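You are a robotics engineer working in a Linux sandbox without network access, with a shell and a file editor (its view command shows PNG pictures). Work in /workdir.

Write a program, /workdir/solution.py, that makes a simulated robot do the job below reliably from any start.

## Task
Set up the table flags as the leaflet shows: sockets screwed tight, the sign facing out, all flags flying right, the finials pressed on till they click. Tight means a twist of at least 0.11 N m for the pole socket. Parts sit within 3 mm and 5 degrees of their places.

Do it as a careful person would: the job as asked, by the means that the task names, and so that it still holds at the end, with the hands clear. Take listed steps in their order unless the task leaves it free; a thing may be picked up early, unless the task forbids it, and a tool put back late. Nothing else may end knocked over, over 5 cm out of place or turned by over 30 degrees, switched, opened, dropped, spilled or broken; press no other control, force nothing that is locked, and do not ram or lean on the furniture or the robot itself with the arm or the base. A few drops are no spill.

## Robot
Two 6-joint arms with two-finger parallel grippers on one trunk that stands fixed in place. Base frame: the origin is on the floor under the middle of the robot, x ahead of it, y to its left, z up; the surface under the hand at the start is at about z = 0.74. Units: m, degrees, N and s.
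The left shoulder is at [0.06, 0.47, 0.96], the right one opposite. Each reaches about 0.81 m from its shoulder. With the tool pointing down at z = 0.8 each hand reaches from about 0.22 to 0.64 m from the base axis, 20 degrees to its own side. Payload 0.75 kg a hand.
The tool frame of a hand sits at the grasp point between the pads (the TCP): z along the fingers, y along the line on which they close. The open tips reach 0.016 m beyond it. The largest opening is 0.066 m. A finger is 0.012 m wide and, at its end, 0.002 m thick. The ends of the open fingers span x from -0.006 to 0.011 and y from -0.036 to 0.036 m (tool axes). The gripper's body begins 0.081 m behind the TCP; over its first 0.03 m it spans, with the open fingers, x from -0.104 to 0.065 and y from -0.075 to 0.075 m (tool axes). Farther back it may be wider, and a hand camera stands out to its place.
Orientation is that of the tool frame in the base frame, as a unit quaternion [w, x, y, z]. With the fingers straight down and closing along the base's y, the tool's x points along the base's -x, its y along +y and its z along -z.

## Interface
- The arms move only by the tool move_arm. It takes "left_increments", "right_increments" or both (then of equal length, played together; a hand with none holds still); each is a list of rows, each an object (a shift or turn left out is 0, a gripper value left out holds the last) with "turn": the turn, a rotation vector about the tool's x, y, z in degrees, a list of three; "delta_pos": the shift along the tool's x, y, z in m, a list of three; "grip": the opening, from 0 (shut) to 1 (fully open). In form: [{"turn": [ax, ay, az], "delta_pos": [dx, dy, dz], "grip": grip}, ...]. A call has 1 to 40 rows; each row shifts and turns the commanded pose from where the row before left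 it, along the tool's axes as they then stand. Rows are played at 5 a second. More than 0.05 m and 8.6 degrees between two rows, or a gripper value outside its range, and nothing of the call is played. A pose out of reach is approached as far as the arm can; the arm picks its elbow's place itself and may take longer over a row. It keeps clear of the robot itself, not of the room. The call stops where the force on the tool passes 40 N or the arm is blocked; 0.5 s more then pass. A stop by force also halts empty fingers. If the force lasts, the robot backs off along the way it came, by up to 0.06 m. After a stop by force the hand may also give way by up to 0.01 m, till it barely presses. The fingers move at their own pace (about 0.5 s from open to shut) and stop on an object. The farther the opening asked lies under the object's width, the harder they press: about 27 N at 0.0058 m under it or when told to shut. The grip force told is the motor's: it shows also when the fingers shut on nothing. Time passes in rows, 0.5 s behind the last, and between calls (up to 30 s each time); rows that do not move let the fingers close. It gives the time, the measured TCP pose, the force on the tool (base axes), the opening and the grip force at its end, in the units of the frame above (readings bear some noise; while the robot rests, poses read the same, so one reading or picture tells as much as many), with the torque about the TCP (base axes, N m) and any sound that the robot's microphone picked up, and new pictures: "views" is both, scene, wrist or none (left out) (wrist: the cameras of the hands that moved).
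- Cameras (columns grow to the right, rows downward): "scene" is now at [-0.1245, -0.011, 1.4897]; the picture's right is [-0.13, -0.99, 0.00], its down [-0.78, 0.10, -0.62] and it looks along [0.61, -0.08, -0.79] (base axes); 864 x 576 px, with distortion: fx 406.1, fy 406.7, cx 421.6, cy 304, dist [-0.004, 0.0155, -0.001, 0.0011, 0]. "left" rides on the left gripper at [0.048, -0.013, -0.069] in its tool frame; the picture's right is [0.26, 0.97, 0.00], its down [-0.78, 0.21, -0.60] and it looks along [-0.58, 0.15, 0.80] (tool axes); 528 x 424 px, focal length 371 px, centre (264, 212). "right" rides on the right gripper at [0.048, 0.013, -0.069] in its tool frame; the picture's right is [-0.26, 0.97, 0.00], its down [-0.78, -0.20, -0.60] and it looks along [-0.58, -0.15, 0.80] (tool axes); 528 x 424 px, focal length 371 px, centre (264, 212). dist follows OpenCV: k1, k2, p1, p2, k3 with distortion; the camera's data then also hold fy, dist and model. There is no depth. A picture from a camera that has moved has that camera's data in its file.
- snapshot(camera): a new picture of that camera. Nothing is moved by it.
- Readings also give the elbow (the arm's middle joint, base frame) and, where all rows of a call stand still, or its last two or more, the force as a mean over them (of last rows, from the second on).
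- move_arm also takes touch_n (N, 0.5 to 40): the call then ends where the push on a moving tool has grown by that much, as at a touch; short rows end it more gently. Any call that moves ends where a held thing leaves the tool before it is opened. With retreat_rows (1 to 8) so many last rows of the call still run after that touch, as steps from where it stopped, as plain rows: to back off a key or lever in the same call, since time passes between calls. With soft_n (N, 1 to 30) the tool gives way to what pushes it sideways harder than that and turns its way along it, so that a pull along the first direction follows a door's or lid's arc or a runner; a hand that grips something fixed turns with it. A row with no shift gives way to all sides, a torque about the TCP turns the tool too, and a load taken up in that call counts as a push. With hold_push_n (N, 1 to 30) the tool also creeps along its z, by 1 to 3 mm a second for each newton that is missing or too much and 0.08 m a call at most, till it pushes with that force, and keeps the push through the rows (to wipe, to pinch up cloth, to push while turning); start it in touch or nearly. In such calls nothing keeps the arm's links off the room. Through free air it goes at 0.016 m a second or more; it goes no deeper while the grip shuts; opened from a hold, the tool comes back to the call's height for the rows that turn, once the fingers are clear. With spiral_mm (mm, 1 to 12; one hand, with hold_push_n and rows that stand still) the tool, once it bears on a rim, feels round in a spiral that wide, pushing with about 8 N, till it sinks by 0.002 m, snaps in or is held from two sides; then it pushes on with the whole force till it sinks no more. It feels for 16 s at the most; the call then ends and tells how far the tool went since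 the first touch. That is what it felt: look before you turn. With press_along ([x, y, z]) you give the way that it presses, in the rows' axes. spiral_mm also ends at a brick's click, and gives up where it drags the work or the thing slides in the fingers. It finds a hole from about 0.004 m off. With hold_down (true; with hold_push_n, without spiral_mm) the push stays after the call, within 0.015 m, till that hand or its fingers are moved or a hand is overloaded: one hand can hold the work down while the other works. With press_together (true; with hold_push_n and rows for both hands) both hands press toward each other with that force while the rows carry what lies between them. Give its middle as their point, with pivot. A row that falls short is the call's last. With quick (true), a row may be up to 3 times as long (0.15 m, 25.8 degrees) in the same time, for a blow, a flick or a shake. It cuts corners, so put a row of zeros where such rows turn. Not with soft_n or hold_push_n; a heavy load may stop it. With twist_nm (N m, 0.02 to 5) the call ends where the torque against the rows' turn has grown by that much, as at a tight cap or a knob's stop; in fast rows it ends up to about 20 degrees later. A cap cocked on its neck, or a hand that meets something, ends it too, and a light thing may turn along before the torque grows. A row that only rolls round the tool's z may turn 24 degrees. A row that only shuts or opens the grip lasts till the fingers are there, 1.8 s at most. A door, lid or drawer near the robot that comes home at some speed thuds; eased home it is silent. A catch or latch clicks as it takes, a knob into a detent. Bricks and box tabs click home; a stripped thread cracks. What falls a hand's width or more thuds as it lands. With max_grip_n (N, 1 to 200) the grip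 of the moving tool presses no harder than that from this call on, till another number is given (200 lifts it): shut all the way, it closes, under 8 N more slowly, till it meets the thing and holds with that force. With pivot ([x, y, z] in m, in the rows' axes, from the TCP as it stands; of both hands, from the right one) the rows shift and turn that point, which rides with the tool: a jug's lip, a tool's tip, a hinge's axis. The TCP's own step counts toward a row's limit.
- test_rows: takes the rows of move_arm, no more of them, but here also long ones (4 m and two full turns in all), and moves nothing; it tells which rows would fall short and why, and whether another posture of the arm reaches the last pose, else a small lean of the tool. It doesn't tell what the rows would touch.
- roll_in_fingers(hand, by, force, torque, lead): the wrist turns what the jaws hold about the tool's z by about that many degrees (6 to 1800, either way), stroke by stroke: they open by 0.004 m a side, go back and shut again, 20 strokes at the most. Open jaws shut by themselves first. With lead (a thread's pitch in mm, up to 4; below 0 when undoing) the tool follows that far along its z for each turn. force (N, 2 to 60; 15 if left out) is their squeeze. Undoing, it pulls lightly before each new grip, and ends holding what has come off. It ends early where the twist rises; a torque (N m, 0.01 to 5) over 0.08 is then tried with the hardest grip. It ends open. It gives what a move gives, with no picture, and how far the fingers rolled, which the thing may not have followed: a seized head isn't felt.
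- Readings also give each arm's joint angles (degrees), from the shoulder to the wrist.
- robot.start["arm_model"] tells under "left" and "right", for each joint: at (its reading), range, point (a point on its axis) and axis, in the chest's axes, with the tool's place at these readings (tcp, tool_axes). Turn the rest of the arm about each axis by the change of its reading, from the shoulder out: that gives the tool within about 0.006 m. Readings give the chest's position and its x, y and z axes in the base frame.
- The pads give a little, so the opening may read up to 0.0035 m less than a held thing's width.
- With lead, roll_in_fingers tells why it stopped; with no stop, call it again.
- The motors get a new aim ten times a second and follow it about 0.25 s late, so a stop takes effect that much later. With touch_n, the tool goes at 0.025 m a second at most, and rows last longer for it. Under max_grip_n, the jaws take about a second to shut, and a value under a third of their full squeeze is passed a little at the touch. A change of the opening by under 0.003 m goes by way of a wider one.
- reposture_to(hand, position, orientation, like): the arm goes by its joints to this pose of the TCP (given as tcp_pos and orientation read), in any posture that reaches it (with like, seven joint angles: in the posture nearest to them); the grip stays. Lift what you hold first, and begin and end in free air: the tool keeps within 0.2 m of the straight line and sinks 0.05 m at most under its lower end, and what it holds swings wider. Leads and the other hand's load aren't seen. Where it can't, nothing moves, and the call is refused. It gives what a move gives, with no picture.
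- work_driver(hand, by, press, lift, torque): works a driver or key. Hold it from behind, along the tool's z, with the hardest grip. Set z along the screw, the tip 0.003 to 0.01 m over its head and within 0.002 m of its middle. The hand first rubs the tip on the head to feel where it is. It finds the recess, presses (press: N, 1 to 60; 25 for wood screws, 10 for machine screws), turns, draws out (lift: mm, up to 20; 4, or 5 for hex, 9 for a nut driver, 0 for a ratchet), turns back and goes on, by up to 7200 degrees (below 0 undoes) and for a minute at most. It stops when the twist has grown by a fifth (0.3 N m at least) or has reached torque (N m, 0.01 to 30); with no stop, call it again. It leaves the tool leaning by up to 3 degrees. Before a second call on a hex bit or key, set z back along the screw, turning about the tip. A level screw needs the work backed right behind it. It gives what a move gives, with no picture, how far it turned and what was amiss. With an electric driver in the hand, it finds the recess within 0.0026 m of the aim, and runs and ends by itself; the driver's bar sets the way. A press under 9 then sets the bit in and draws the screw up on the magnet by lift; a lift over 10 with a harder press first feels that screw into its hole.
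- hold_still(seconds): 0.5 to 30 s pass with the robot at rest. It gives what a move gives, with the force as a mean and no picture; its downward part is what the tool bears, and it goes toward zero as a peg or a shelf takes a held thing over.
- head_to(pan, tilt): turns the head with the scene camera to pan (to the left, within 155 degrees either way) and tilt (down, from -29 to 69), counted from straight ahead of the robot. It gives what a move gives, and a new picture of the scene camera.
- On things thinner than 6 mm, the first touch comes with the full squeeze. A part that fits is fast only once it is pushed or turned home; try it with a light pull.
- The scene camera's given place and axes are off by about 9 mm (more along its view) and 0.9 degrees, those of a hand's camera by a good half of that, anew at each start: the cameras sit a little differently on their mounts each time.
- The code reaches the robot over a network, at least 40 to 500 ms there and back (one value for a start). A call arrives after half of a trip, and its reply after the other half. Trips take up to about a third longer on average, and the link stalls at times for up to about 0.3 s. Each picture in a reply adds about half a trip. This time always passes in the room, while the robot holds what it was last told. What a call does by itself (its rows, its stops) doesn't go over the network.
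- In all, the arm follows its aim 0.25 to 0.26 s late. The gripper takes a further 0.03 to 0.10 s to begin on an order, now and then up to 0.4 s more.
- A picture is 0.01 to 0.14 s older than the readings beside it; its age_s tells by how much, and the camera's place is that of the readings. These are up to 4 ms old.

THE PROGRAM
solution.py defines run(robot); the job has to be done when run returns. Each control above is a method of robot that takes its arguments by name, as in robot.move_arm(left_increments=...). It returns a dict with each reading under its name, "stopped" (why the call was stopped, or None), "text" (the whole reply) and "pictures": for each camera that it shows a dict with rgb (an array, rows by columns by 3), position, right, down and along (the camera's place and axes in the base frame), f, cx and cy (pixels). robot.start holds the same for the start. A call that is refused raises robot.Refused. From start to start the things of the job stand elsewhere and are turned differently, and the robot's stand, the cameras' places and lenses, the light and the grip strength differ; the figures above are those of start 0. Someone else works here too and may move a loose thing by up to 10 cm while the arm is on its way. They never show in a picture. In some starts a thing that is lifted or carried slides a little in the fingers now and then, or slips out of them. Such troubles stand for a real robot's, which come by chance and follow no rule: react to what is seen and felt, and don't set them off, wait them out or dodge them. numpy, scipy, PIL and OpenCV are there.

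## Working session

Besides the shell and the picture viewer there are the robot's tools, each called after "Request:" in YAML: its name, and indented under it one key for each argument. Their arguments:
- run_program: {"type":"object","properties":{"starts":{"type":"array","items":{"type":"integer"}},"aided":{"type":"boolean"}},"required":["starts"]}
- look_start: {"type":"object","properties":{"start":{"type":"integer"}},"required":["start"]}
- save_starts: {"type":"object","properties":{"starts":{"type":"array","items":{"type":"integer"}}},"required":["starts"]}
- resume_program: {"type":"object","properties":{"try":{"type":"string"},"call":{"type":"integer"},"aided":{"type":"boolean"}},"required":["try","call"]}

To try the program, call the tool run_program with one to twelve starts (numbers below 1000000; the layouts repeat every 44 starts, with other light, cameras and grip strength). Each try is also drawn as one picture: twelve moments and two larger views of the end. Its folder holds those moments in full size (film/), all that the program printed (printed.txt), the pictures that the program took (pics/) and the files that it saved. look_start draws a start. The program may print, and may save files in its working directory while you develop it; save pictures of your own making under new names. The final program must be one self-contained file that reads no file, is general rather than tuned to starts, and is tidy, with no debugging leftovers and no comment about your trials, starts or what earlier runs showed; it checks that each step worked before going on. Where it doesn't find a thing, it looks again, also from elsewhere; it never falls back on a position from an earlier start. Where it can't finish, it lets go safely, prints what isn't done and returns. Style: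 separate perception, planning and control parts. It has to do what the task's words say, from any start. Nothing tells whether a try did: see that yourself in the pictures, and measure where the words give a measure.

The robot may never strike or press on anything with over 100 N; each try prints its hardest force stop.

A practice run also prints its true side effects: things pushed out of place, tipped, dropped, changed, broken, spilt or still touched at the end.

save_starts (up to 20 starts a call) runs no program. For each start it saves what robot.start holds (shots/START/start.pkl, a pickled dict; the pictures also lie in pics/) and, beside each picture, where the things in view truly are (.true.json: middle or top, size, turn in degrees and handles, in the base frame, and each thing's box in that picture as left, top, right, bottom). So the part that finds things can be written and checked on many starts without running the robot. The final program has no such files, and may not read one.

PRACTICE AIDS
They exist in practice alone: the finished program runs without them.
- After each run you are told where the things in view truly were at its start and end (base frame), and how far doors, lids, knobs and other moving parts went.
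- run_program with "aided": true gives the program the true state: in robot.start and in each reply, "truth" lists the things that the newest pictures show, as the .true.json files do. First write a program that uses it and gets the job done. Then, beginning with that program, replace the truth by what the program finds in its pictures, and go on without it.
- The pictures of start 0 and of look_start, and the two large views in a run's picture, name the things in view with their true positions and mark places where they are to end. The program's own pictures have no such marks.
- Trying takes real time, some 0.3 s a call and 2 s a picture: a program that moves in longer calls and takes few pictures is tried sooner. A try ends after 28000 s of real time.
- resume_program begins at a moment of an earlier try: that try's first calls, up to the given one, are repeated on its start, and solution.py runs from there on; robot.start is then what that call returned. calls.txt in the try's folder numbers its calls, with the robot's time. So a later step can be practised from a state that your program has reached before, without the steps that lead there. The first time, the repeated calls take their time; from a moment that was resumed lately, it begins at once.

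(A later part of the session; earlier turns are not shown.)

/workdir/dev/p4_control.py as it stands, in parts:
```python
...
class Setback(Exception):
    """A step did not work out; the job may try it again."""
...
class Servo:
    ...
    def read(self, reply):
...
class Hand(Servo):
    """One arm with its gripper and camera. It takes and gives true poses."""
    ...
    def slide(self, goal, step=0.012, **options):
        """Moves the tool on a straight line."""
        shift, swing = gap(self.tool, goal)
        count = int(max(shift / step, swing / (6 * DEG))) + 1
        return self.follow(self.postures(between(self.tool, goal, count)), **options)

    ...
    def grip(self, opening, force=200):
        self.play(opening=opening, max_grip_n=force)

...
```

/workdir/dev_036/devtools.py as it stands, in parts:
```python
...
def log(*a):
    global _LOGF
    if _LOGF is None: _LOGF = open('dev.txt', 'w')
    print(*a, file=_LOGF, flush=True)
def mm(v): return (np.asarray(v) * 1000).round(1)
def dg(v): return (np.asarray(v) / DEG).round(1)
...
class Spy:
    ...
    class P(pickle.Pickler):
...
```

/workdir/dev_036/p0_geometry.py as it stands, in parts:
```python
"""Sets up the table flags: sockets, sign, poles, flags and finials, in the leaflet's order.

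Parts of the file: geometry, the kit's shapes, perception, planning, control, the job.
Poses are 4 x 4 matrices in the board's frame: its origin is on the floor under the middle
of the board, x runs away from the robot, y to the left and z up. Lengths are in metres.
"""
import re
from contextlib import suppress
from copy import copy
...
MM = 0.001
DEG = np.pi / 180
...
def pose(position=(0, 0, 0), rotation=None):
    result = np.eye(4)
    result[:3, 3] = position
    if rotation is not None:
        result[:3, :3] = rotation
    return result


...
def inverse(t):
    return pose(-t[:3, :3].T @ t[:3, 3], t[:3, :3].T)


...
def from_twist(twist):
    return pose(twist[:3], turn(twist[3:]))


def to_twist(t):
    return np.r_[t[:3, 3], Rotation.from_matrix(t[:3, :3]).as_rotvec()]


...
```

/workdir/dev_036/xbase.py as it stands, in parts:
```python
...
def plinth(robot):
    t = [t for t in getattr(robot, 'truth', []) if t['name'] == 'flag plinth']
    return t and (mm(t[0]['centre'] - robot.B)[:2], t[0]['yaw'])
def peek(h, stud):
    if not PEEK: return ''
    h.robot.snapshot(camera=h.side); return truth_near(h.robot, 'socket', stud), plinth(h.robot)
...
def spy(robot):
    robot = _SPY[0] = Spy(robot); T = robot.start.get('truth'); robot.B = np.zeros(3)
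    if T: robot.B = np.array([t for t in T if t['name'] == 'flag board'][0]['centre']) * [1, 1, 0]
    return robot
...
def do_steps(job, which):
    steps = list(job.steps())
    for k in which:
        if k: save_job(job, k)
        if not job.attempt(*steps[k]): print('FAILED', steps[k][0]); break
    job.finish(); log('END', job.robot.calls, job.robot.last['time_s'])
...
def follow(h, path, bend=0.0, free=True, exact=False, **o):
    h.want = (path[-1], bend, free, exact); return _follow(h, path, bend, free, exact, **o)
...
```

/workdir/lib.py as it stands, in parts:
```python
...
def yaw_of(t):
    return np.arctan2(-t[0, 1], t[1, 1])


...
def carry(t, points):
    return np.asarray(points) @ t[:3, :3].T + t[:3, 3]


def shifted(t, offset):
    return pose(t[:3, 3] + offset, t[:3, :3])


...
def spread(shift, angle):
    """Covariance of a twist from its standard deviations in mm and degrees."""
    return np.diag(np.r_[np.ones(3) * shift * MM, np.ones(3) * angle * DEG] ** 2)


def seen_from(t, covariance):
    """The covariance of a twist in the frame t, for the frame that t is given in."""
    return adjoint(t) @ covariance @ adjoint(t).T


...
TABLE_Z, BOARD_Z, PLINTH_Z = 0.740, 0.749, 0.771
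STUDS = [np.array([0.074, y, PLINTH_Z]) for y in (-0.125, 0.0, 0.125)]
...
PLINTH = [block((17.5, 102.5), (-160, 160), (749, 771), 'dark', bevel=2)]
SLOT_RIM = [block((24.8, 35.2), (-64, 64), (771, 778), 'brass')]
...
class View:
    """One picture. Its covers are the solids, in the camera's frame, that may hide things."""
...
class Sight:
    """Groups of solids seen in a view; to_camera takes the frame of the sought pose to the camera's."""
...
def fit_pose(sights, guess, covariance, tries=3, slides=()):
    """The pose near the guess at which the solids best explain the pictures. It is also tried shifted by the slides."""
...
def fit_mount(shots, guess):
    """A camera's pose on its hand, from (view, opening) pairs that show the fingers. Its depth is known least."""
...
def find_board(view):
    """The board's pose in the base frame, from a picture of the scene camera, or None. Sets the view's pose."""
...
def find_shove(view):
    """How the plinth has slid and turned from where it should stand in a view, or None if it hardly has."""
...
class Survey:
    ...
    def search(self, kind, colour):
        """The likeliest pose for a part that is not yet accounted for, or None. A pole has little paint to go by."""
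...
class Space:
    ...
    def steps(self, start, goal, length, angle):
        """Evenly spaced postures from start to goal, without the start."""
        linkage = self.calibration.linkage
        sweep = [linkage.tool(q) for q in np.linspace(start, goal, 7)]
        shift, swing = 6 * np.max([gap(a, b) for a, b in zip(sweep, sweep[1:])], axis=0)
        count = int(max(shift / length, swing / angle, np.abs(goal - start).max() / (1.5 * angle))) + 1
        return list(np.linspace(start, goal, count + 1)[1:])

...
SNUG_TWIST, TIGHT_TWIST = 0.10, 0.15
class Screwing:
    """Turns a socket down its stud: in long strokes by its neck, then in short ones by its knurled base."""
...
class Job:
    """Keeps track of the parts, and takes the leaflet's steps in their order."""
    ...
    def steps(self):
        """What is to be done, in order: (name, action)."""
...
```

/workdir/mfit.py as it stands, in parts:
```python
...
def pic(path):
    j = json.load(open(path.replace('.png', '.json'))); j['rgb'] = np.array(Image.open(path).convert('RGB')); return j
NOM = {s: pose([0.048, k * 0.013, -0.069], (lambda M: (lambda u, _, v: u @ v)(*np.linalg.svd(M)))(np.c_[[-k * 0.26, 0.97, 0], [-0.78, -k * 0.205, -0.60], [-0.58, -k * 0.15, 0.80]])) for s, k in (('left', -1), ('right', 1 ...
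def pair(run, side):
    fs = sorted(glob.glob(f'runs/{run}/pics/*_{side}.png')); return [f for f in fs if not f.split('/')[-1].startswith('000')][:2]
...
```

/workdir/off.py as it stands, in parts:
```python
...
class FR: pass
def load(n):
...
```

```bash
cd /workdir && sed -n 2000,2340p solution.py
```

```text
        headings = np.linspace(start, goal, int(abs(goal - start) / step) + 2)[1:]
        return hand.follow(hand.postures([self.tool_at(heading) for heading in headings]), **options)

    def stroke(self, centre, half, step, twist):
        """One grip and turn; True if the twist rose to the limit. A hand that strays may drag the plinth along."""
        hand = self.arc.hand
        centre = np.clip(centre, self.arc.low + half, self.arc.high - half)
        self.sweep(centre + half, 7.5 * DEG)
        hand.settle(self.tool_at(centre + half), tolerance=0.0007)
        start, axis = self.heading(), carry(hand.tool, self.hold.in_hand[:3, 3])
        hand.grip(0)
        width = hand.opening
        if not 0.014 < width < 0.030:
            raise Setback('the fingers missed the socket')
        stopped = not self.sweep(centre - half, step, twist_nm=twist, free=False)
        self.turned += start - self.heading()
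        dragged = np.hypot(*(carry(hand.tool, self.hold.in_hand[:3, 3]) - axis)[:2]) > 0.0025
        hand.grip(width + 0.011)
        if dragged:
            self.sweep(centre, 7.5 * DEG)
            hand.calibration.loosen()
            hand.look()
        return stopped

    def approach(self, hold, heading, distances):
        hand, self.hold = self.arc.hand, hold
        for distance in distances:
            hand.look()
            hand.slide(backed(self.tool_at(heading), distance))

    def tighten(self, hands):
        """Screws till the twist has reached its limit in several strokes."""
        arc = self.arc = max((widest_arc(hand, self.socket) for hand in hands), key=lambda arc: arc.merit)
        if arc.hand is None:
            raise Setback('neither hand can turn the socket')
        hand, short = arc.hand, min(16 * DEG, (arc.high - arc.low) / 2)
        middle, self.hold = np.clip(arc.outward, arc.low + short, arc.high - short), neck_grasp(arc.lean)
        hand.other.go_home()
        hand.travel(backed(self.tool_at(middle)), 0.030)
        self.approach(neck_grasp(arc.lean), middle, (0.018, 0.0))
        while self.turned < THREAD_TURN - 70 * DEG:
            half = min(arc.high - arc.low, THREAD_TURN - 50 * DEG - self.turned) / 2
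            if self.stroke(middle, half, 6 * DEG, SNUG_TWIST) and self.turned > 0.85 * THREAD_TURN:
                break
        self.sweep(middle, 7.5 * DEG)
        hand.grip(0.040)
        self.approach(base_grasp(arc.lean), middle, (0.008, 0.0))
        stops = 0
        for _ in range(14):
            stops += self.stroke(middle, short, 2 * DEG, TIGHT_TWIST) and self.turned > THREAD_TURN - 30 * DEG
            if stops >= 3 and self.turned > THREAD_TURN + 30 * DEG or stops >= 5:
                break
        hand.slide(backed(hand.tool))
        for each in hands:
            each.calibration.loosen()
        hand.look()
        if stops < 2:
            raise Setback('the socket does not get tight')


# ======================================================================================
# The job
# ======================================================================================

PLACES = ('right', 'middle', 'left')
FLAG_COLOURS = ('purple', 'orange', 'teal')
KIT = ([('pole', 'brass')] * 3 + [('flag', colour) for colour in FLAG_COLOURS] + [('sign', 'red')]
       + [('socket', 'brass')] * 3 + [('finial', 'brass')] * 3)
HEAD_POSES = ((0, 52), (18, 58), (-18, 58), (0, 44))
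LOOKOUTS = [np.array([x, y, BOARD_Z]) for x, y in product((0.1, -0.1), (0.25, 0.0, -0.25))]
SEATED_DOUBT = {'socket': spread(np.array([1.5, 1.5, 3]), 1.5), 'pole': spread(np.array([1.5, 1.5, 4]), 1.5),
                'sign': spread(np.array([0.7, 1.5, 3]), np.array([2.5, 1, 0.6])), 'finial': spread(4, 3),
                'flag': spread(np.array([3, 4, 4]), np.array([2, 1.5, 3]))}
POLE_LEAN = 2 * DEG
TRIES = 5


class Job:
    """Keeps track of the parts, and takes the leaflet's steps in their order."""

    def __init__(self, robot):
        self.robot, self.hands, self.fitted = robot, [], {}
        self.parts = [Part('pole', pose(cup)) for cup in CUPS]
        self.board, self.halfway, self.screwing = np.eye(4), None, {}

    # ---- finding things ----

    def overviews(self):
        """Pictures of the board from one head pose after the other, each with the board's pose."""
        for pan, tilt in HEAD_POSES:
            view = View(self.robot.head_to(pan=pan, tilt=tilt)['pictures']['scene'])
            board = find_board(view)
            if board is not None:
                view.pose = self.board @ view.pose
                yield view, board

    def views(self):
        """Pictures to search for parts in: the head's first, then the hands'."""
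        for hand in self.hands:
            hand.go_home()
        yield from (view for view, _ in self.overviews())
        for spot in LOOKOUTS:
            yield look_at(self.hands, spot, 70 * DEG)[1]

    def take_stock(self, view):
        """Replaces what is known of the loose parts by what a picture shows."""
        survey = Survey(view, self.board)
        found = [part for part in self.parts if part.fitted]
        found += [pole for pole in (Part('pole', self.board @ pose(cup)) for cup in CUPS) if survey.shows(pole) > 0.25]
        for part in found:
            survey.explain(part.solids())
        for kind, colour in KIT:
            if sum((part.kind, part.colour) == (kind, colour) for part in found) < KIT.count((kind, colour)):
                where = survey.search(kind, colour)
                if where is not None:
                    found.append(Part(kind, where, colour))
                    survey.explain(found[-1].solids())
        self.parts[:] = found

    def choose(self, kind, colour):
        """Finds a loose part of this kind. Those farthest right go first, as the places do, and lying ones last."""
        for view in self.views():
            self.take_stock(view)
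            loose = [part for part in self.parts if (part.kind, part.colour) == (kind, colour) and not part.fitted]
            lying = None
            for part in sorted(loose, key=lambda part: part.foot[1]):
                if part.upright and kind not in SET_DOWN or self.inspect(part):
                    if part.upright:
                        return part
                    lying = lying or part
            if lying:
                return lying
        raise Setback(f'no {kind} is to be found')

    def inspect(self, part):
        """Has a close look at how a round part stands or lies. False if it isn't there."""
        middle = (part.foot + part.top) / 2
        _, view = look_at(self.hands, middle, 50 * DEG)
        fit = identify(view, part.kind, middle)
        if fit.support < LEAST_SUPPORT[part.kind]:
            return False
        part.pose = fit.pose
        if part.upright:
            part.pose = pose(np.r_[part.foot[:2], surface_z(part.foot)])
        return True

    # ---- the steps ----

    def prepare(self):
        """Finds the board, and learns where the cameras sit and how the arms bend."""
        board = next((board for _, board in self.overviews()), None)
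        if board is None:
            raise Setback('the board is not to be found')
        if not self.hands:
            left, right = (Hand(self.robot, side, inverse(board), self.parts) for side in ('left', 'right'))
            self.hands, left.other, right.other = [left, right], right, left
        for hand in self.hands:
            with suppress(Setback):
                hand.slide(shifted(hand.tool, max(0, hand.home[2, 3] - hand.tool[2, 3]) * UP), step=0.03)
        self.take_stock(next(self.views()))
        for hand in self.hands:
            hand.find_mount()
            calibrate(hand)

    def install(self, kind, colour, bearer, place):
        """Fits a part of the kit onto its bearer, and checks that it stays there."""
        joint = JOINTS[kind]
        seat = mouth_of(bearer.kind, bearer.pose) @ pose(-joint.depth * UP)
        part = next((hand.load for hand in self.hands if hand.load), self.halfway) or self.choose(kind, colour)
        hand = fetch(self.hands, part, seat, joint.rise)
        viewer = mate(hand, bearer, seat)
        if kind == 'flag':
            with suppress(Setback):
                swing_flag(hand)
        let_go(hand)
        fit = self.find_seated(viewer, kind, seat)
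        offset = to_twist(inverse(seat) @ fit.pose)
        if not fit.good:
            raise Lost(f'the {kind} did not stay on the {bearer.kind}')
        if (highest_corner(offset) if kind == 'sign' else offset[2]) > max(0.004, joint.depth / 4) and kind != 'finial':
            part.pose, part.rise, self.halfway = fit.pose, max(LIFT, joint.rise - offset[2]), part
            raise Setback(f'the {kind} is not all the way down')
        part.pose, part.fitted = seat, True
        self.fitted[kind, place], self.halfway = part, None

    def find_seated(self, viewer, kind, seat):
        """Looks for a part on its seat, if need be also from elsewhere."""
        guess = shifted(seat, 0.001 * UP)
        fit = viewer.find(viewer.look(), kind, guess, SEATED_DOUBT[kind])
        if not fit.good:
            with suppress(Setback):
                viewer, view = look_at(self.hands, carry(seat, HEIGHT[kind] / 2 * UP), 25 * DEG)
                fit = viewer.find(view, kind, guess, SEATED_DOUBT[kind])
        return fit

    def fit_socket(self, place):
        self.install('socket', 'brass', Part('stud', pose(STUDS[place])), place)

    def fit_sign(self):
        self.install('sign', 'red', Part('slot', pose(SLOT)), 1)

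    def fit_pole(self, place):
        self.install('pole', 'brass', self.fitted['socket', place], place)

    def fit_flag(self, place):
        pole = self.fitted['pole', place]
        self.install('flag', FLAG_COLOURS[place], pole, place)
        pole.pose = pose(pole.foot, turn([POLE_LEAN, 0, 0]))
        self.fitted['flag', place].pose = pole.pose @ pose(COLLAR * UP)

    def fit_finial(self, place):
        self.install('finial', 'brass', Part('mast', self.fitted['flag', place].pose), place)

    def tighten_socket(self, place):
        self.screwing.setdefault(place, Screwing(self.fitted['socket', place], STUDS[place])).tighten(self.hands)

    def check_flag(self, place):
        """Looks at a flag from above, and gives the angle by which it misses flying to the right."""
        flag, finial = self.fitted['flag', place], self.fitted['finial', place]
        hand, view = look_at(self.hands, carry(flag.pose, [0, -0.05, 0.07]), 65 * DEG)
        fit = hand.find(view, 'flag', flag.pose, spread(2, np.array([1, 1, 12])))
        if not fit.good:
            raise Setback('the flag is not to be seen')
        flag.pose = flag.pose @ pose(rotation=turn_z(yaw_of(fit.pose) - yaw_of(flag.pose)))
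        finial.pose = flag.pose @ pose((HEIGHT['mast'] - JOINTS['finial'].depth) * UP)
        return abs(yaw_of(flag.pose))

    def turn_flag(self, place):
        """Turns a flag, together with its pole, by the finial."""
        flag, finial = self.fitted['flag', place], self.fitted['finial', place]
        hand, tool = plan_swing(self.hands, finial)
        if hand is None:
            raise Setback('neither hand can turn the flag')
        hand.other.go_home()
        close_on(hand, replace(finial), tool, spread(2.5, 1.5))
        with suppress(Setback):
            swing_flag(hand)
        let_go(hand)
        flag.pose = flag.pose @ pose(rotation=turn_z(-yaw_of(flag.pose)))

    def trim_flags(self):
        """Turns flags that don't fly to the right, till all do with none touched since."""
        for tolerance in np.linspace(1.6, 3.6, 7) * DEG:
            settled = True
            for place in range(len(PLACES)):
                if self.check_flag(place) > tolerance:
                    self.turn_flag(place)
                    settled = False
            if settled:
                return
        raise Setback('the flags do not stay turned')

    def steps(self):
        """What is to be done, in order: (name, action)."""
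        yield 'finding the board', self.prepare
        for place, name in enumerate(PLACES):
            yield f'putting the {name} socket on', partial(self.fit_socket, place)
            yield f'screwing the {name} socket tight', partial(self.tighten_socket, place)
        yield 'putting the sign in', self.fit_sign
        for words, action in (('putting the {} pole in', self.fit_pole), ('putting the {} flag on', self.fit_flag),
                              ('pressing the {} finial on', self.fit_finial)):
            for place, name in enumerate(PLACES):
                yield words.format(name), partial(action, place)
        yield 'setting the flags to fly right', self.trim_flags

    # ---- when something goes wrong ----

    def recover(self, setback):
        """Frees the empty hands and takes them out of the way."""
        if isinstance(setback, Lost) and not any(hand.load for hand in self.hands):
            self.halfway = None
        for hand in self.hands:
            with suppress(Setback):
                if not hand.load and gap(hand.tool, hand.home)[0] > 0.03:
                    hand.grip(min(hand.opening + 0.016, FULL_OPENING))
                    hand.slide(backed(hand.tool, 0.03))
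            with suppress(Setback):
                if not hand.load:
                    hand.go_home()

    def follow_plinth(self):
        """If the plinth has been shoved, the frame goes with it, and the hands take their bearings anew."""
        if not self.hands or any(hand.load for hand in self.hands):
            return
        shove = find_shove(next(self.views()))
        if shove is not None:
            self.board = inverse(shove) @ self.board
            for hand in self.hands:
                hand.board = self.board
                hand.calibration = Calibration(hand.linkage, inverse(shove) @ hand.calibration.base)
            self.prepare()

    def attempt(self, name, action):
        """Tries a step till it works, each time a little differently. False if it never does."""
        for count in range(TRIES):
            for hand in self.hands:
                hand.whim = min(count, 2)
            try:
                if count:
                    self.follow_plinth()
                action()
                return True
            except (Setback, np.linalg.LinAlgError) as setback:
                print(f'{name}: {setback}')
                self.recover(setback)
        return False

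    def finish(self):
        """Lays down whatever is still held, and takes the hands clear."""
        for hand in self.hands:
            if hand.load:
                with suppress(Setback):
                    lay_down(hand)
        self.recover(None)


def run(robot):
    job = Job(robot)
    steps = list(job.steps())
    while steps and job.attempt(*steps[0]):
        steps.pop(0)
    job.finish()
    print('Not done: ' + '; '.join(name for name, _ in steps) if steps else 'The table flags are set up.')
```

```bash
cd /workdir && cat mfit.py; echo ------; cat m472.py; echo ------; cat mstab.py; echo -----; cat dev/devtools.py dev/xbase.py dev/xall.py; cat off.py; nproc
```

```text
from off import *
from PIL import Image
import glob, sys
def pic(path):
    j = json.load(open(path.replace('.png', '.json'))); j['rgb'] = np.array(Image.open(path).convert('RGB')); return j
NOM = {s: pose([0.048, k * 0.013, -0.069], (lambda M: (lambda u, _, v: u @ v)(*np.linalg.svd(M)))(np.c_[[-k * 0.26, 0.97, 0], [-0.78, -k * 0.205, -0.60], [-0.58, -k * 0.15, 0.80]])) for s, k in (('left', -1), ('right', 1))}
def pair(run, side):
    fs = sorted(glob.glob(f'runs/{run}/pics/*_{side}.png')); return [f for f in fs if not f.split('/')[-1].startswith('000')][:2]
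if __name__ == '__main__':
    for run in sys.argv[1:]:
        for side in ('left', 'right'):
            fs = pair(run, side); m = NOM[side]; sights = []
            for f, o in zip(fs, (0.046, 0.066)):
                sights.insert(0, Sight(View(pic(f)), [[x] for x in fingers(o)], inverse(m)))
            fit = fit_pose(sights, np.eye(4), seen_from(m, spread(np.array([3.5, 3.5, 6]), 0.35)), tries=6)
            d = to_twist(inverse(m) @ inverse(fit.pose) @ m)
            print(run, side, '%.2f' % fit.support, (d[:3] * 1000).round(1), (d[3:] / DEG).round(2), [f.split('/')[-1] for f in fs])
------
from mfit import *
r = FR(); r.start = pickle.load(open('/workdir/shots/472/start.pkl','rb'))
h = Hand(r,'left',np.eye(4),[]); m=h.mount
print((to_twist(inverse(NOM['left'])@m)*[1e3,1e3,1e3,57,57,57]).round(2), r.start['left_opening'])
V=[View(pic(f)) for f in pair('036_start472','left')]
for o1 in (0.0456,0.0458,0.046,0.0462,0.0464):
  out=[]
  for o2 in (0.0654,0.0656,0.0658,0.066):
    sights=[]
    for v,o in zip(V,(o1,o2)): sights.insert(0,Sight(v,[[x] for x in fingers(o)],inverse(m)))
    fit=fit_pose(sights,np.eye(4),seen_from(m,spread(np.array([3.5,3.5,6]),0.35)),tries=6)
    d=to_twist(inverse(m)@inverse(fit.pose)@m); out.append('%s %.2f'%((d[:3]*1000).round(1),fit.support))
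  print(o1,out)
------
from mfit import *
from multiprocessing import Pool
def one(a):
    run,side=a
    rng=np.random.default_rng(0); fs=pair(run,side); V=[View(pic(f)) for f in fs]; out=[]
    for k in range(8):
        m=NOM[side]@from_twist(np.r_[rng.normal(0,.0002,3),rng.normal(0,.15*DEG,3)]); sights=[]
        for v,o in zip(V,(0.046,0.0658)): sights.insert(0,Sight(v,[[x] for x in fingers(o+rng.normal(0,.0002))],inverse(m)))
        fit=fit_pose(sights,np.eye(4),seen_from(m,spread(np.array([3.5,3.5,6]),0.35)),tries=6)
        d=to_twist(inverse(NOM[side])@inverse(fit.pose)@m); out.append(np.r_[d[:3]*1000,fit.support,fit.score])
    return run,side,np.array(out)
if __name__=='__main__':
    runs=sorted(d.split('/')[-1] for p in ('035','036','037') for d in glob.glob(f'runs/{p}_*'))
    with Pool(4) as P:
        for run,side,o in P.imap(one,[(r,s) for r in runs for s in ('left','right')]):
            if np.ptp(o[:,:3],axis=0).max()>2.0: print(run,side,'z',o[:,2].round(1),'sup',o[:,3].round(2),'score',o[:,4].round(0))
-----


# ---------------- development only ----------------
import os, pickle, time
np.set_printoptions(precision=4, suppress=True, linewidth=200)
_LOGF = None
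def log(*a):
    global _LOGF
    if _LOGF is None: _LOGF = open('dev.txt', 'w')
    print(*a, file=_LOGF, flush=True)
def mm(v): return (np.asarray(v) * 1000).round(1)
def dg(v): return (np.asarray(v) / DEG).round(1)
_N = [0]
_TIMES = open('times.txt', 'w')
def show(view, items=(), name=''):
    im = cv2.resize(view.rgb, None, fx=2, fy=2, interpolation=cv2.INTER_CUBIC)
    for groups, M, col in items:
        for g in groups:
            for _, pts, _ in view.outline(g, M, 4):
                for u in view.pixels(pts): cv2.circle(im, (int(u[0] * 2 + 1), int(u[1] * 2 + 1)), 1, col, -1)
    _N[0] += 1
    os.makedirs('dbg', exist_ok=True)
    if view.size[0] < 600: im = im[::-1, ::-1].copy()
    cv2.putText(im, f'{_N[0]} {name}', (10, 30), 0, 1, (255, 255, 0), 2)
    cv2.imwrite(f'dbg/{_N[0]:03d}_{name}.jpg', im[..., ::-1], [cv2.IMWRITE_JPEG_QUALITY, 88])
def extra(r):
    return ' | '.join(l for l in r['text'].split('\n') if l and not l.startswith(('time_s', 'left_', 'right_', 'chest', 'head pan', 'left joints allow', 'right joints allow', 'pictures')))
class Spy:
    def __init__(self, robot): self._r = robot; self.calls = 0; self.last = robot.start; self.B = None
    def __getattr__(self, n):
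        f = getattr(self._r, n)
        if not callable(f) or isinstance(f, type): return f
        def g(**k):
            t0 = time.time(); r = f(**k); self.calls += 1; print(self.calls, n, '%.2f' % (time.time() - t0), '%.1f' % (r.get('time_s', 0) - self.last.get('time_s', 0)), len(r.get('pictures') or {}), '%.1f' % time.process_time(), file=_TIMES, flush=True); self.last = r if 'time_s' in r else self.last
            if 'truth' in r and r.get('pictures'): self.truth = r['truth']
            e = extra(r)
            if e: log(f'   [call {self.calls} t={r.get("time_s")}] {e[:300]}')
            return r
        return g
NAMES = {'pole socket': 'socket', 'ball finial': 'finial', 'flag pole': 'pole', 'welcome sign': 'sign', 'teal flag': 'flag', 'orange flag': 'flag', 'purple flag': 'flag'}
def truth_near(spy, kind, p):
    c = [t for t in getattr(spy, 'truth', []) if NAMES.get(t['name']) == kind]
    if not c: return None
    t = min(c, key=lambda t: np.linalg.norm(np.array(t['centre']) - spy.B - p))
    return "%s %d %d" % (mm(np.array(t["centre"]) - spy.B).astype(int), t["yaw"], t["tilt"])
def checkpoint(name, robot, *things):
    hands = [t for t in things if isinstance(t, Hand)]
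    keep = [(h.robot, h.reply) for h in hands]
    for h in hands: h.robot = h.reply = None
    import copyreg, io
    class P(pickle.Pickler):
        def persistent_id(self, o): return o.__name__ if isinstance(o, type) and o.__name__ in globals() and o.__module__ == Hand.__module__ else None
    with open(f'ck_{name}.pkl', 'wb') as f: P(f).dump((robot.calls, robot.B, things))
    for h, k in zip(hands, keep): h.robot, h.reply = k
    log('CHECKPOINT', name, 'call', robot.calls)
def restore(path, robot):
    class U(pickle.Unpickler):
        def persistent_load(self, n): return globals()[n]
    calls, B, things = U(open('/workdir/runs/' + path, 'rb')).load()
    robot = Spy(robot); robot.calls = calls; robot.B = B
    for h in things:
        if isinstance(h, Hand): h.robot = robot; h.read(robot.start)
    return (robot,) + tuple(things)
SAVE = False
RECORD = False
_fit_pose = fit_pose
def fit_pose(sights, guess, covariance, tries=3, slides=()):
    f = _fit_pose(sights, guess, covariance, tries, slides)
    if RECORD and sights[0].view.size[0] < 600 and len(sights) == 1 and tries > 2:
        v = sights[0].view; flat = lambda s: (s.points, s.tone)
        _FITS.append(dict(call=_SPY[0].calls, focal=v.focal, centre=v.centre, covers=[flat(c) for c in v.covers], groups=[[flat(s) for s in g] for g in sights[0].groups], to_camera=sights[0].to_camera, guess=guess, cov=covariance, pose=f.pose, support=f.support, n=_N[0], truth=getattr(_SPY[0], 'truth', None), B=_SPY[0].B))
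        pickle.dump(_FITS.pop(), _FITF); _FITF.flush()
    return f
_FITS = []; _FITF = open('fits.pkl', 'wb'); _SPY = [None]
_look = Hand.look
def look(h, afresh=False):
    t0 = h.tool; v = _look(h, afresh); e = to_twist(inverse(t0) @ h.tool)
    s = f'{h.side[0]} look {_N[0] + 1} c{h.robot.calls} sup {v.fit.support:.2f}/{v.fit.points} inn {mm(e[:3])} {dg(np.linalg.norm(e[3:]))}'
    items = [(h.landmarks(afresh), inverse(v.pose), (255, 0, 0))]
    cov = v.covers
    if h.load:
        f = v.load_fit; c = centre(h.load)
        s += f' held {f.support:.2f}/{f.points} pad {mm(carry(inverse(h.in_hand), PAD))} c {mm(c)} tilt {dg(angle_between(h.load.axis, UP))} T {truth_near(h.robot, h.load.kind, c)}'
        v.covers = cov[:8]
        items.append(([SHAPES[h.load.kind]], inverse(h.mount) @ h.in_hand, (0, 255, 0)))
    log(s); show(v, items, h.load.kind if h.load else ''); v.covers = cov; v.items = items
    return v
Hand.look = look
_find = Hand.find
def overlay(h, v, kind, f):
    if SAVE: pickle.dump(dict(rgb=v.rgb, focal=v.focal, centre=v.centre, pose=v.pose, covers=[c.points for c in v.covers], kind=kind, fit=f.pose), open(f'dbg/{_N[0]:03d}_{kind}.pkl', 'wb'))
    _N[0] -= 1; cov = v.covers; v.covers = cov[:8]
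    v.items.append(([SHAPES[kind]], inverse(v.pose) @ f.pose, (0, 255, 255)))
    show(v, v.items, h.load.kind if h and h.load else ''); v.covers = cov
def find(h, v, kind, guess, doubt):
    f = _find(h, v, kind, guess, doubt); p = Part(kind, f.pose); c = centre(p)
    log(f'    find {kind} {f.support:.2f}/{f.points} moved {mm(f.pose[:3, 3] - guess[:3, 3])} c {mm(c)} tilt {dg(angle_between(p.axis, UP))} T {truth_near(h.robot, kind.replace("mast", "flag"), c)}')
    overlay(h, v, kind, f)
    return f
Hand.find = find
_mount = Hand.find_mount
def find_mount(h):
    f = _mount(h); log(h.side, 'mount %.2f' % f.support, mm(f.pose[:3, 3])); return f
Hand.find_mount = find_mount
def centre(p): return carry(p.pose, [0, -0.0525 if p.kind in ('flag', 'mast') else 0, HEIGHT[p.kind.replace('mast', 'flag')] / 2])
def plinth(robot):
    t = [t for t in getattr(robot, 'truth', []) if t['name'] == 'flag plinth']
    return t and (mm(t[0]['centre'] - robot.B)[:2], t[0]['yaw'])
def peek(h, stud):
    if not PEEK: return ''
    h.robot.snapshot(camera=h.side); return truth_near(h.robot, 'socket', stud), plinth(h.robot)
PEEK = False
def log_stock(job, view):
    out = []
    for p in job.parts:
        if p.fitted: continue
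        c = centre(p); t = [t for t in getattr(job.robot, 'truth', []) if NAMES.get(t['name']) == p.kind]
        e = min([np.linalg.norm((t['centre'] - job.robot.B - c)[:2]) for t in t], default=-.001)
        out.append('%s%s%.0f' % (p.kind[:2], '' if p.upright else 'L', e * 1000))
    log('stock', ' '.join(out), 'plinth', plinth(job.robot))
    show(view, [([p.solids() for p in job.parts], inverse(view.pose), (0, 255, 255))], 'scene')
def log_identify(job, view, part, f):
    p = Part(part.kind, f.pose); c = centre(p)
    log(f'    identify {p.kind} {f.support:.2f}/{f.points} c {mm(c)} tilt {dg(angle_between(p.axis, UP))} T {truth_near(job.robot, p.kind, c)}')
    overlay(None, view, p.kind, f)
def spy(robot):
    robot = _SPY[0] = Spy(robot); T = robot.start.get('truth'); robot.B = np.zeros(3)
    if T: robot.B = np.array([t for t in T if t['name'] == 'flag board'][0]['centre']) * [1, 1, 0]
    return robot
class _P(pickle.Pickler):
    def persistent_id(self, o):
        if isinstance(o, Spy): return 'ROBOT'
        if isinstance(o, dict) and 'text' in o and 'stopped' in o: return 'REPLY'
        return o.__name__ if isinstance(o, type) and o.__name__ in globals() and o.__module__ == Hand.__module__ else None
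def save_job(job, k):
    with open(f'ck_{k}_{job.robot.calls}.pkl', 'wb') as f: _P(f).dump((job.robot.calls, job.robot.B, k, job))
def load_job(path, robot):
    robot = _SPY[0] = Spy(robot)
    class U(pickle.Unpickler):
        def persistent_load(self, n): return robot if n == 'ROBOT' else robot.start if n == 'REPLY' else globals()[n]
    robot.calls, robot.B, k, job = U(open('/workdir/runs/' + path, 'rb')).load()
    return job, k
def do_steps(job, which):
    steps = list(job.steps())
    for k in which:
        if k: save_job(job, k)
        if not job.attempt(*steps[k]): print('FAILED', steps[k][0]); break
    job.finish(); log('END', job.robot.calls, job.robot.last['time_s'])
_PLAYF = open('plays.pkl', 'wb')
_play = Servo.play
def play(h, aims=(), opening=None, **o):
    q0, c0 = h.q, h.command
    try: return _play(h, aims, opening, **o)
    finally:
        pickle.dump(dict(call=h.robot.calls, side=h.side, q0=q0, c0=c0, aims=np.array(aims), q=h.q, force=h.force, torque=np.array(h.reply[h.side + '_ft_torque']), trim=h.trim, stopped=h.reply['stopped'], tag=TAG[0], want=getattr(h, 'want', None), load=bool(getattr(h, 'load', None))), _PLAYF); _PLAYF.flush(); h.want = None
Servo.play = play
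_follow = Servo.follow
def follow(h, path, bend=0.0, free=True, exact=False, **o):
    h.want = (path[-1], bend, free, exact); return _follow(h, path, bend, free, exact, **o)
Servo.follow = follow
TAG = ['']
RECORD = True
PEEK = True
def run(robot):
    job = Job(spy(robot))
    do_steps(job, range(len(list(job.steps()))))
from lib import *
import pickle, json
np.set_printoptions(precision=3, suppress=True, linewidth=200)
NAMES = {'pole socket': 'socket', 'ball finial': 'finial', 'flag pole': 'pole', 'welcome sign': 'sign', 'teal flag': 'flag', 'orange flag': 'flag', 'purple flag': 'flag'}
class FR: pass
def load(n):
    r = FR(); r.start = pickle.load(open(f'/workdir/shots/{n}/start.pkl','rb'))
    T = json.load(open(f'/workdir/shots/{n}/pics/000_scene.true.json'))['things']
    B = np.array([t for t in T if t['name'] == 'flag board'][0]['centre']) * [1, 1, 0]
    parts = []
    for t in T:
        k = NAMES.get(t['name'])
        if k:
            p = np.array(t['centre']) - B; p[2] = t['foot_top_z'][0]
            if k == 'flag': p[1] = -0.265
            parts.append(Part(k, pose(p), t['name'].split()[0]))
    L, R = (Hand(r, s, pose(-B), parts) for s in ('left', 'right'))
    L.other, R.other = R, L
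    return r, B, parts, L, R, T
def heading(h, p):
    d = p - carry(h.calibration.base, h.linkage.shoulder); return np.arctan2(d[1], d[0])
import lib as _lib
def ck(path):
    class U(pickle.Unpickler):
        def persistent_load(self, n): return None if n in ('ROBOT','REPLY') else getattr(_lib, n)
    calls, B, k, job = U(open('/workdir/runs/' + path, 'rb')).load()
    return job, B
def plays(run):
    f=open(f'/workdir/runs/{run}/plays.pkl','rb'); out=[]
    while True:
        try: out.append(pickle.load(f))
        except EOFError: return out
2
```

```bash
cd /workdir && ls runs | tail -50; ls runs/037_start904 runs/037_start904/pics | head -150; cat summ.sh
```

```text
033_start2
033_start27
033_start6
033_start9
034_start0
034_start1
034_start2
034_start27
034_start6
034_start9
035_start100
035_start106
035_start112
035_start115
035_start120
035_start121
035_start123
035_start126
035_start130
035_start88
035_start90
035_start98
036_start441
036_start457
036_start459
036_start460
036_start462
036_start465
036_start468
036_start470
036_start472
036_start474
036_start476
036_start479
037_start880
037_start883
037_start885
037_start887
037_start889
037_start891
037_start893
037_start895
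037_start904
037_start907
037_start921
037_start923
038_start904
039_start904
040_start904
041_start904
runs/037_start904:
calls.txt
film
film.png
pics
printed.txt
solution.py

runs/037_start904/pics:
000_left.json
000_left.png
000_right.json
000_right.png
000_scene.json
000_scene.png
001_scene.json
001_scene.png
011_scene.json
011_scene.png
013_left.json
013_left.png
015_left.json
015_left.png
020_left.json
020_left.png
024_left.json
024_left.png
028_left.json
028_left.png
033_right.json
033_right.png
035_right.json
035_right.png
040_right.json
040_right.png
044_right.json
044_right.png
048_right.json
048_right.png
052_scene.json
052_scene.png
056_left.json
056_left.png
060_left.json
060_left.png
062_left.json
062_left.png
070_left.json
070_left.png
073_left.json
073_left.png
092_right.json
092_right.png
094_right.json
094_right.png
099_right.json
099_right.png
103_right.json
103_right.png
107_right.json
107_right.png
108_left.json
108_left.png
114_right.json
114_right.png
115_left.json
115_left.png
121_right.json
121_right.png
122_left.json
122_left.png
133_right.json
133_right.png
139_right.json
139_right.png
141_right.json
141_right.png
189_right.json
189_right.png
191_right.json
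191_right.png
236_right.json
236_right.png
238_right.json
238_right.png
243_right.json
243_right.png
245_right.json
245_right.png
257_right.json
257_right.png
259_right.json
259_right.png
263_right.json
263_right.png
265_right.json
265_right.png
280_right.json
280_right.png
282_right.json
282_right.png
286_right.json
286_right.png
288_right.json
288_right.png
300_right.json
300_right.png
302_right.json
302_right.png
306_right.json
306_right.png
309_right.json
309_right.png
#!/bin/bash
# summ.sh NNN: short summary of each start of a run
for d in /workdir/runs/$1_*; do echo "== $(basename $d) $(grep ^END $d/dev.txt) | probes $(grep -c '^    probe' $d/dev.txt) | tries $(awk '/^STEP/{if(n>1)printf "%s:%d ",s,n; n=0; s=$4 $5} /^    depth/{n++} END{if(n>1)printf "%s:%d",s,n}' $d/dev.txt) | yaw $(grep '  flag yaw' $d/dev.txt | awk '{printf "%s ",$3}')"; grep -E "heard" $d/dev.txt | grep -v snap | cut -c1-100 | head -3; done
```

```bash
cd /workdir && python3 - <<'EOF'
import re
p='dev/p0_geometry.py'; s=open(p).read()
old=s[:s.index('import re')]
print(old)
new='''"""Sets up the table flags: sockets, sign, poles, flags and finials, in the leaflet's order.

Parts of the file: geometry, the kit's shapes, perception, planning, control, the job.
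Poses are 4 x 4 matrices in the work frame: its origin is on the floor under the middle of the
board, x runs away from the robot, y to the left and z up. The frame is tied to the plinth, so if
that is shoved, the board gets a pose of its own in it. Lengths are in metres.
"""
'''
open(p,'w').write(s.replace(old,new))
EOF
./build.sh; cat > mnew.py <<'EOF'
from mfit import *
from multiprocessing import Pool
import time
def one(a):
    run,side=a
    rng=np.random.default_rng(0); fs=pair(run,side); V=[View(pic(f)) for f in fs]; out=[]; t=time.process_time()
    for dz in (0,8,-8):
        m=NOM[side]@pose([0,0,dz*MM])@from_twist(np.r_[rng.normal(0,.002,2),0,rng.normal(0,.15*DEG,3)])
        shots=[(V[1],0.0658),(V[0],0.046)]
        fit=fit_mount(shots,m)
        d=to_twist(inverse(NOM[side])@fit.pose); out.append(np.r_[d[:3]*1000,fit.support,fit.score])
    return run,side,np.array(out),(time.process_time()-t)/3
if __name__=='__main__':
    runs=sys.argv[1:] or sorted(d.split('/')[-1] for p in ('035','036','037') for d in glob.glob(f'runs/{p}_*'))
    with Pool(2) as P:
        for run,side,o,t in P.imap(one,[(r,s) for r in runs for s in ('left','right')]):
            print(run,side,'xy',o[0,:2].round(1),'z',o[:,2].round(1),'sup',o[:,3].round(2),'t %.1f'%t, '***' if np.ptp(o[:,:3],axis=0).max()>2 else '',flush=True)
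EOF
OMP_NUM_THREADS=1 timeout 560 python3 mnew.py 036_start472 035_start121 036_start459 037_start904 036_start441
```

```text
"""Sets up the table flags: sockets, sign, poles, flags and finials, in the leaflet's order.

Parts of the file: geometry, the kit's shapes, perception, planning, control, the job.
Poses are 4 x 4 matrices in the board's frame: its origin is on the floor under the middle
of the board, x runs away from the robot, y to the left and z up. Lengths are in metres.
"""

036_start472 left xy [-2.1  4.2] z [-13.7 -13.8 -13.7] sup [0.7 0.7 0.7] t 0.8 
036_start472 right xy [-5.3  1.4] z [7.7 7.7 7.7] sup [0.88 0.87 0.87] t 0.8 
035_start121 left xy [-7.7  2.7] z [5.4 5.4 5.4] sup [0.81 0.81 0.81] t 0.8 
035_start121 right xy [1.5 4. ] z [16.1 16.  16. ] sup [0.89 0.88 0.89] t 0.9 
036_start459 left xy [-1.9 -0.7] z [-4.8 -4.8 -4.8] sup [0.75 0.75 0.75] t 0.8 
036_start459 right xy [ 0.7 -5. ] z [-13.8 -13.8 -13.8] sup [0.63 0.63 0.63] t 0.8 
037_start904 left xy [1.4 3.7] z [1.7 1.7 1.7] sup [0.8 0.8 0.8] t 0.8 
037_start904 right xy [ 1.1 -3.9] z [-0.4 -0.4 -0.4] sup [0.86 0.86 0.86] t 0.8 
036_start441 left xy [3.7 3.3] z [-3.9 -3.8 -3.9] sup [0.77 0.77 0.77] t 0.7 
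036_start441 right xy [5.  1.9] z [-7.1 -7.1 -7.1] sup [0.72 0.72 0.72] t 0.7 
```

```bash
cd /workdir && OMP_NUM_THREADS=1 timeout 560 python3 mnew.py > mnew.out; grep -c . mnew.out; grep '\*\*\*' mnew.out; awk '{print}' mnew.out | python3 -c "
import sys,re
import numpy as np
S=[];Z=[]
for l in sys.stdin:
    m=re.search(r'z \[(.*?)\] sup \[(.*?)\]',l); z=[float(x) for x in m[1].split()]; s=[float(x) for x in m[2].split()]
    S.append(min(s)); Z.append(z[0])
    if min(s)<0.6: print(l.strip())
print(np.percentile(S,[0,5,50,95]), np.percentile(Z,[0,5,50,95,100]))
"
python3 - <<'EOF'
import sys; sys.path.insert(0,'/workdir')
from mfit import *
r = FR(); r.start = pickle.load(open('/workdir/shots/472/start.pkl','rb'))
h = Hand(r,'left',np.eye(4),[]); m=h.mount
V=[View(pic(f)) for f in pair('036_start472','left')]
fit=fit_mount([(V[1],0.0658),(V[0],0.046)],m)
print('told',(to_twist(inverse(NOM['left'])@m)*[1e3,1e3,1e3,57,57,57]).round(2))
print('fit',(to_twist(inverse(NOM['left'])@fit.pose)*[1e3,1e3,1e3,57,57,57]).round(2),fit.support)
EOF
```

```text
72
[0.61  0.661 0.775 0.89 ] [-13.8   -11.345  -0.75    8.15   16.1  ]
told [ 0.95  0.96  7.17  0.12  0.02 -0.05]
fit [ -2.11   4.16 -13.71  -0.16  -0.36   0.11] 0.6954608644839552
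```

```bash
cd /workdir && cat > shv.py <<'EOF'
from mfit import *
import lib
from multiprocessing import Pool
def one(f):
    v=View(pic(f)); b=find_board(v)
    if b is None: return f,None
    doubt = seen_from(pose([0.06, 0, BOARD_Z]), spread(np.array([15, 15, 0.01]), np.array([0.001, 0.001, 5])))
    fit = fit_pose([Sight(v, [PLINTH, SLOT_RIM], inverse(v.pose))], np.eye(4), doubt, tries=6)
    d=max(np.linalg.norm(carry(fit.pose, stud) - stud) for stud in STUDS)
    return f,(fit.support,d*1000,(carry(fit.pose,STUDS[1])-STUDS[1])[:2]*1000,yaw_of(fit.pose)/DEG,find_shove(v) is not None)
if __name__=='__main__':
    fs=[f for p in sys.argv[1:] for f in sorted(glob.glob(f'runs/{p}*/pics/*_scene.png')) if not f.split('/')[-1].startswith('000')]
    with Pool(2) as P:
        for f,o in P.imap(one,fs):
            print(f, 'NONE' if o is None else 'sup %.2f d %.1f %s yaw %.1f %s'%(o[0],o[1],o[2].round(1),o[3],'TRIG' if o[4] else ''),flush=True)
EOF
OMP_NUM_THREADS=1 timeout 570 python3 shv.py 036 037 > shv.out; wc -l shv.out; grep -E "TRIG|NONE" shv.out; sort -k5 -n -r shv.out | head -12; sort -k3 -n shv.out | head -8
```

```text
359 shv.out
runs/037_start923/pics/597_scene.png sup 0.91 d 3.0 [-1.8  0.6] yaw 0.5 
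runs/037_start923/pics/882_scene.png sup 0.91 d 2.9 [-1.8  0.5] yaw 0.5 
runs/037_start923/pics/825_scene.png sup 0.92 d 2.9 [-1.8  0.5] yaw 0.5 
runs/037_start923/pics/933_scene.png sup 0.92 d 2.8 [-1.7  0.5] yaw 0.5 
runs/037_start923/pics/765_scene.png sup 0.92 d 2.8 [-1.8  0.5] yaw 0.5 
runs/037_start923/pics/1071_scene.png sup 0.91 d 2.8 [-1.8  0.5] yaw 0.4 
runs/037_start923/pics/1004_scene.png sup 0.91 d 2.8 [-1.8  0.5] yaw 0.5 
runs/037_start923/pics/716_scene.png sup 0.92 d 2.7 [-1.7  0.5] yaw 0.5 
runs/037_start923/pics/652_scene.png sup 0.92 d 2.7 [-1.7  0.4] yaw 0.5 
runs/037_start923/pics/1143_scene.png sup 0.91 d 2.7 [-1.7  0.5] yaw 0.5 
runs/037_start880/pics/001_scene.png sup 0.87 d 2.7 [0.4 2.6] yaw -0.1 
runs/036_start441/pics/908_scene.png sup 0.93 d 2.4 [-1.3  1.4] yaw 0.3 
runs/037_start907/pics/001_scene.png sup 0.76 d 0.8 [ 0.7 -0.2] yaw -0.1 
runs/037_start893/pics/001_scene.png sup 0.83 d 0.5 [ 0.3 -0.2] yaw -0.1 
runs/037_start893/pics/011_scene.png sup 0.83 d 0.5 [ 0.3 -0.2] yaw -0.1 
runs/037_start893/pics/052_scene.png sup 0.83 d 0.5 [ 0.3 -0.2] yaw -0.1 
runs/037_start893/pics/349_scene.png sup 0.83 d 0.7 [0.4 0. ] yaw -0.2 
runs/037_start895/pics/228_scene.png sup 0.83 d 0.9 [ 0.1 -0.1] yaw -0.4 
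runs/037_start895/pics/485_scene.png sup 0.83 d 1.6 [-1.6  0. ] yaw -0.0 
runs/036_start479/pics/001_scene.png sup 0.84 d 1.3 [1.  0.1] yaw 0.1 
```

```bash
cd /workdir && ls runs/037_start904/film; cat runs/037_start904/pics/052_scene.json; python3 - <<'EOF'
import sys; sys.path.insert(0,'/workdir')
from mfit import *
j=pic('runs/037_start904/pics/052_scene.png')
for f in sorted(glob.glob('runs/037_start904/film/*.png')):
    im=np.array(Image.open(f).convert('RGB'))
    if im.shape!=j['rgb'].shape: print(f,im.shape); continue
    k=dict(j); k['rgb']=im
    v=View(k); b=find_board(v)
    if b is None: print(f,None); continue
    doubt = seen_from(pose([0.06, 0, BOARD_Z]), spread(np.array([15, 15, 0.01]), np.array([0.001, 0.001, 5])))
    fit = fit_pose([Sight(v, [PLINTH, SLOT_RIM], inverse(v.pose))], np.eye(4), doubt, tries=6)
    print(f,(b[:2,3]*1000).round(1),'%.1f'%(yaw_of(b)/DEG),'sup %.2f'%fit.support,[((carry(fit.pose,s)-s)[:2]*1000).round(1) for s in STUDS],'%.1f'%(yaw_of(fit.pose)/DEG))
EOF
tail -30 runs/037_start904/printed.txt; sed -n 180,215p runs/037_start904/calls.txt | cut -c1-150
```

```text
00_0s.png
01_21s.png
02_46s.png
03_68s.png
04_90s.png
05_114s.png
06_157s.png
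07_201s.png
08_263s.png
09_332s.png
10_415s.png
11_499s.png
{"position": [-0.1241, 0.0002, 1.4893], "right": [0.0023, -1.0, 0.0], "down": [-0.7882, -0.0018, -0.6154], "along": [0.6154, 0.0014, -0.7882], "f": 422.9, "cx": 421.6, "cy": 304.0, "fy": 423.5, "dist": [-0.004, 0.0155, -0.001, 0.0011, 0], "model": "radial", "age_s": 0.105}runs/037_start904/film/00_0s.png (400, 640, 3)
runs/037_start904/film/01_21s.png (400, 640, 3)
runs/037_start904/film/02_46s.png (400, 640, 3)
runs/037_start904/film/03_68s.png (400, 640, 3)
runs/037_start904/film/04_90s.png (400, 640, 3)
runs/037_start904/film/05_114s.png (400, 640, 3)
runs/037_start904/film/06_157s.png (400, 640, 3)
runs/037_start904/film/07_201s.png (400, 640, 3)
runs/037_start904/film/08_263s.png (400, 640, 3)
runs/037_start904/film/09_332s.png (400, 640, 3)
runs/037_start904/film/10_415s.png (400, 640, 3)
runs/037_start904/film/11_499s.png (400, 640, 3)
screwing the right socket tight: the right arm was stopped: stopped in row 16 (right hand): the held thing left the tool; the commanded pose is now the measured one
screwing the right socket tight: the fingers missed the socket
screwing the right socket tight: the fingers missed the socket
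screwing the right socket tight: the fingers missed the socket
screwing the right socket tight: the fingers missed the socket
Not done: screwing the right socket tight; putting the middle socket on; screwing the middle socket tight; putting the left socket on; screwing the left socket tight; putting the sign in; putting the right pole in; putting the middle pole in; putting the left pole in; putting the right flag on; putting the middle flag on; putting the left flag on; pressing the right finial on; pressing the middle finial on; pressing the left finial on; setting the flags to fly right
180 353.4 s move_arm
181 354.6 s move_arm
182 355.7 s move_arm
183 356.9 s move_arm
184 358.1 s move_arm
185 359.5 s move_arm
186 360.9 s move_arm
187 361.8 s reposture_to
188 362.8 s move_arm
189 364.1 s move_arm
190 365.5 s move_arm
191 366.7 s move_arm
192 372.5 s move_arm
193 373.7 s move_arm
194 374.6 s reposture_to
195 376.0 s move_arm
196 380.3 s move_arm
197 381.2 s reposture_to
198 386.1 s move_arm
199 387.1 s reposture_to
200 388.0 s move_arm
201 389.4 s move_arm
202 390.4 s move_arm
203 391.9 s move_arm
204 392.8 s move_arm
205 394.0 s move_arm
206 394.9 s move_arm
207 396.1 s move_arm
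208 397.1 s move_arm
209 398.4 s move_arm
210 399.8 s move_arm
211 400.9 s move_arm
212 402.1 s move_arm
213 403.2 s move_arm
214 404.6 s move_arm
215 408.8 s move_arm
```

```bash
cd /workdir && cat > dev/x15.py <<'EOF'
RECORD = False
PEEK = True
_stroke = Screwing.stroke
_DONE = []
def stroke(self, centre, half, step, twist):
    hand = self.arc.hand; B = hand.robot.B
    rng = np.random.default_rng(int(abs(B[0] * 1e4) + abs(B[1] * 1e5)))
    place, angle = rng.integers(3), rng.uniform(0, 2 * np.pi)
    if not _DONE and twist == TIGHT_TWIST and np.allclose(self.stud, STUDS[place]):
        _DONE.append(1)
        hand.grip(0)
        log('TEST SHOVE', place, dg(angle), peek(hand, self.stud))
        with suppress(Setback):
            hand.slide(shifted(hand.tool, 0.028 * np.array([np.cos(angle), np.sin(angle), 0])), step=0.004, free=False)
        log('TEST SHOVED', peek(hand, self.stud))
        hand.follow([hand.q], free=False)
        raise Setback('test shove')
    return _stroke(self, centre, half, step, twist)
Screwing.stroke = stroke
_shove = find_shove
def find_shove(view):
    s = _shove(view)
    log('SHOVE', None if s is None else (mm(carry(s, [0.06, 0, 0]) - [0.06, 0, 0]), dg(yaw_of(s))), 'true', plinth(_SPY[0]))
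    return s
def run(robot):
    job = Job(spy(robot))
    do_steps(job, range(len(list(job.steps()))))
EOF
grep -n "#dev" dev/p*.py | cut -c1-220; ./build.sh dev/xbase.py dev/x15.py
```

```text
dev/p2z_survey.py:46:    log('  shove %.2f' % fit.support, mm(carry(fit.pose, np.array(STUDS)) - STUDS).tolist())  #dev
dev/p5_skills.py:45:    log('    opening', mm(hand.opening), hand.reply[hand.side + '_finger_force'])  #dev
dev/p5_skills.py:110:        log('      sink', push, mm(hand.held[:3, 3] - mouth[:3, 3]), hand.force)  #dev
dev/p5_skills.py:157:        log('plan', part.kind, '%.1f' % way.cost, way.hand.side, way.station is not None and mm(way.station[:3, 3]))  #dev
dev/p5_skills.py:246:        log('    aim step', mm(step[:3]), dg(step[3:]), 'miss', mm(self.miss[:3]), dg(self.miss[3:]), 'sd', mm(np.sqrt(np.diag(self.doubt))[:3]))  #dev
dev/p5_skills.py:266:            log('    side step', mm(aside[:3, 3] - start[:3, 3]))  #dev
dev/p5_skills.py:306:    log('    depth', mm(reached))  #dev
dev/p5_skills.py:348:        log('    probe', mm(aside), mm(corner_from_mouth()), plinth(hand.robot))  #dev
dev/p5_skills.py:444:        log('stroke', dg([start - self.arc.outward, self.heading() - self.arc.outward]), 'total', dg(self.turned), twist, stopped, mm(width), mm((self.tool_at(self.heading()) - hand.tool)[:3, 3]), ha
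dev/p5_skills.py:448:            log('dragged')  #dev
dev/p5_skills.py:467:        log('arc', hand.side, dg([arc.low - arc.outward, arc.high - arc.outward]), arc.lean)  #dev
dev/p6_job.py:61:        log_stock(self, view)  #dev
dev/p6_job.py:83:        log_identify(self, view, part, fit)  #dev
dev/p6_job.py:122:        log('  seated', kind, mm(offset[:3]), dg(offset[3:]))  #dev
dev/p6_job.py:167:        log('  flag yaw', dg(yaw_of(fit.pose)))  #dev
dev/p6_job.py:244:            log('STEP', name, self.robot.calls, self.robot.last['time_s'])  #dev
dev/p6_job.py:252:                log('SETBACK', setback)  #dev
```

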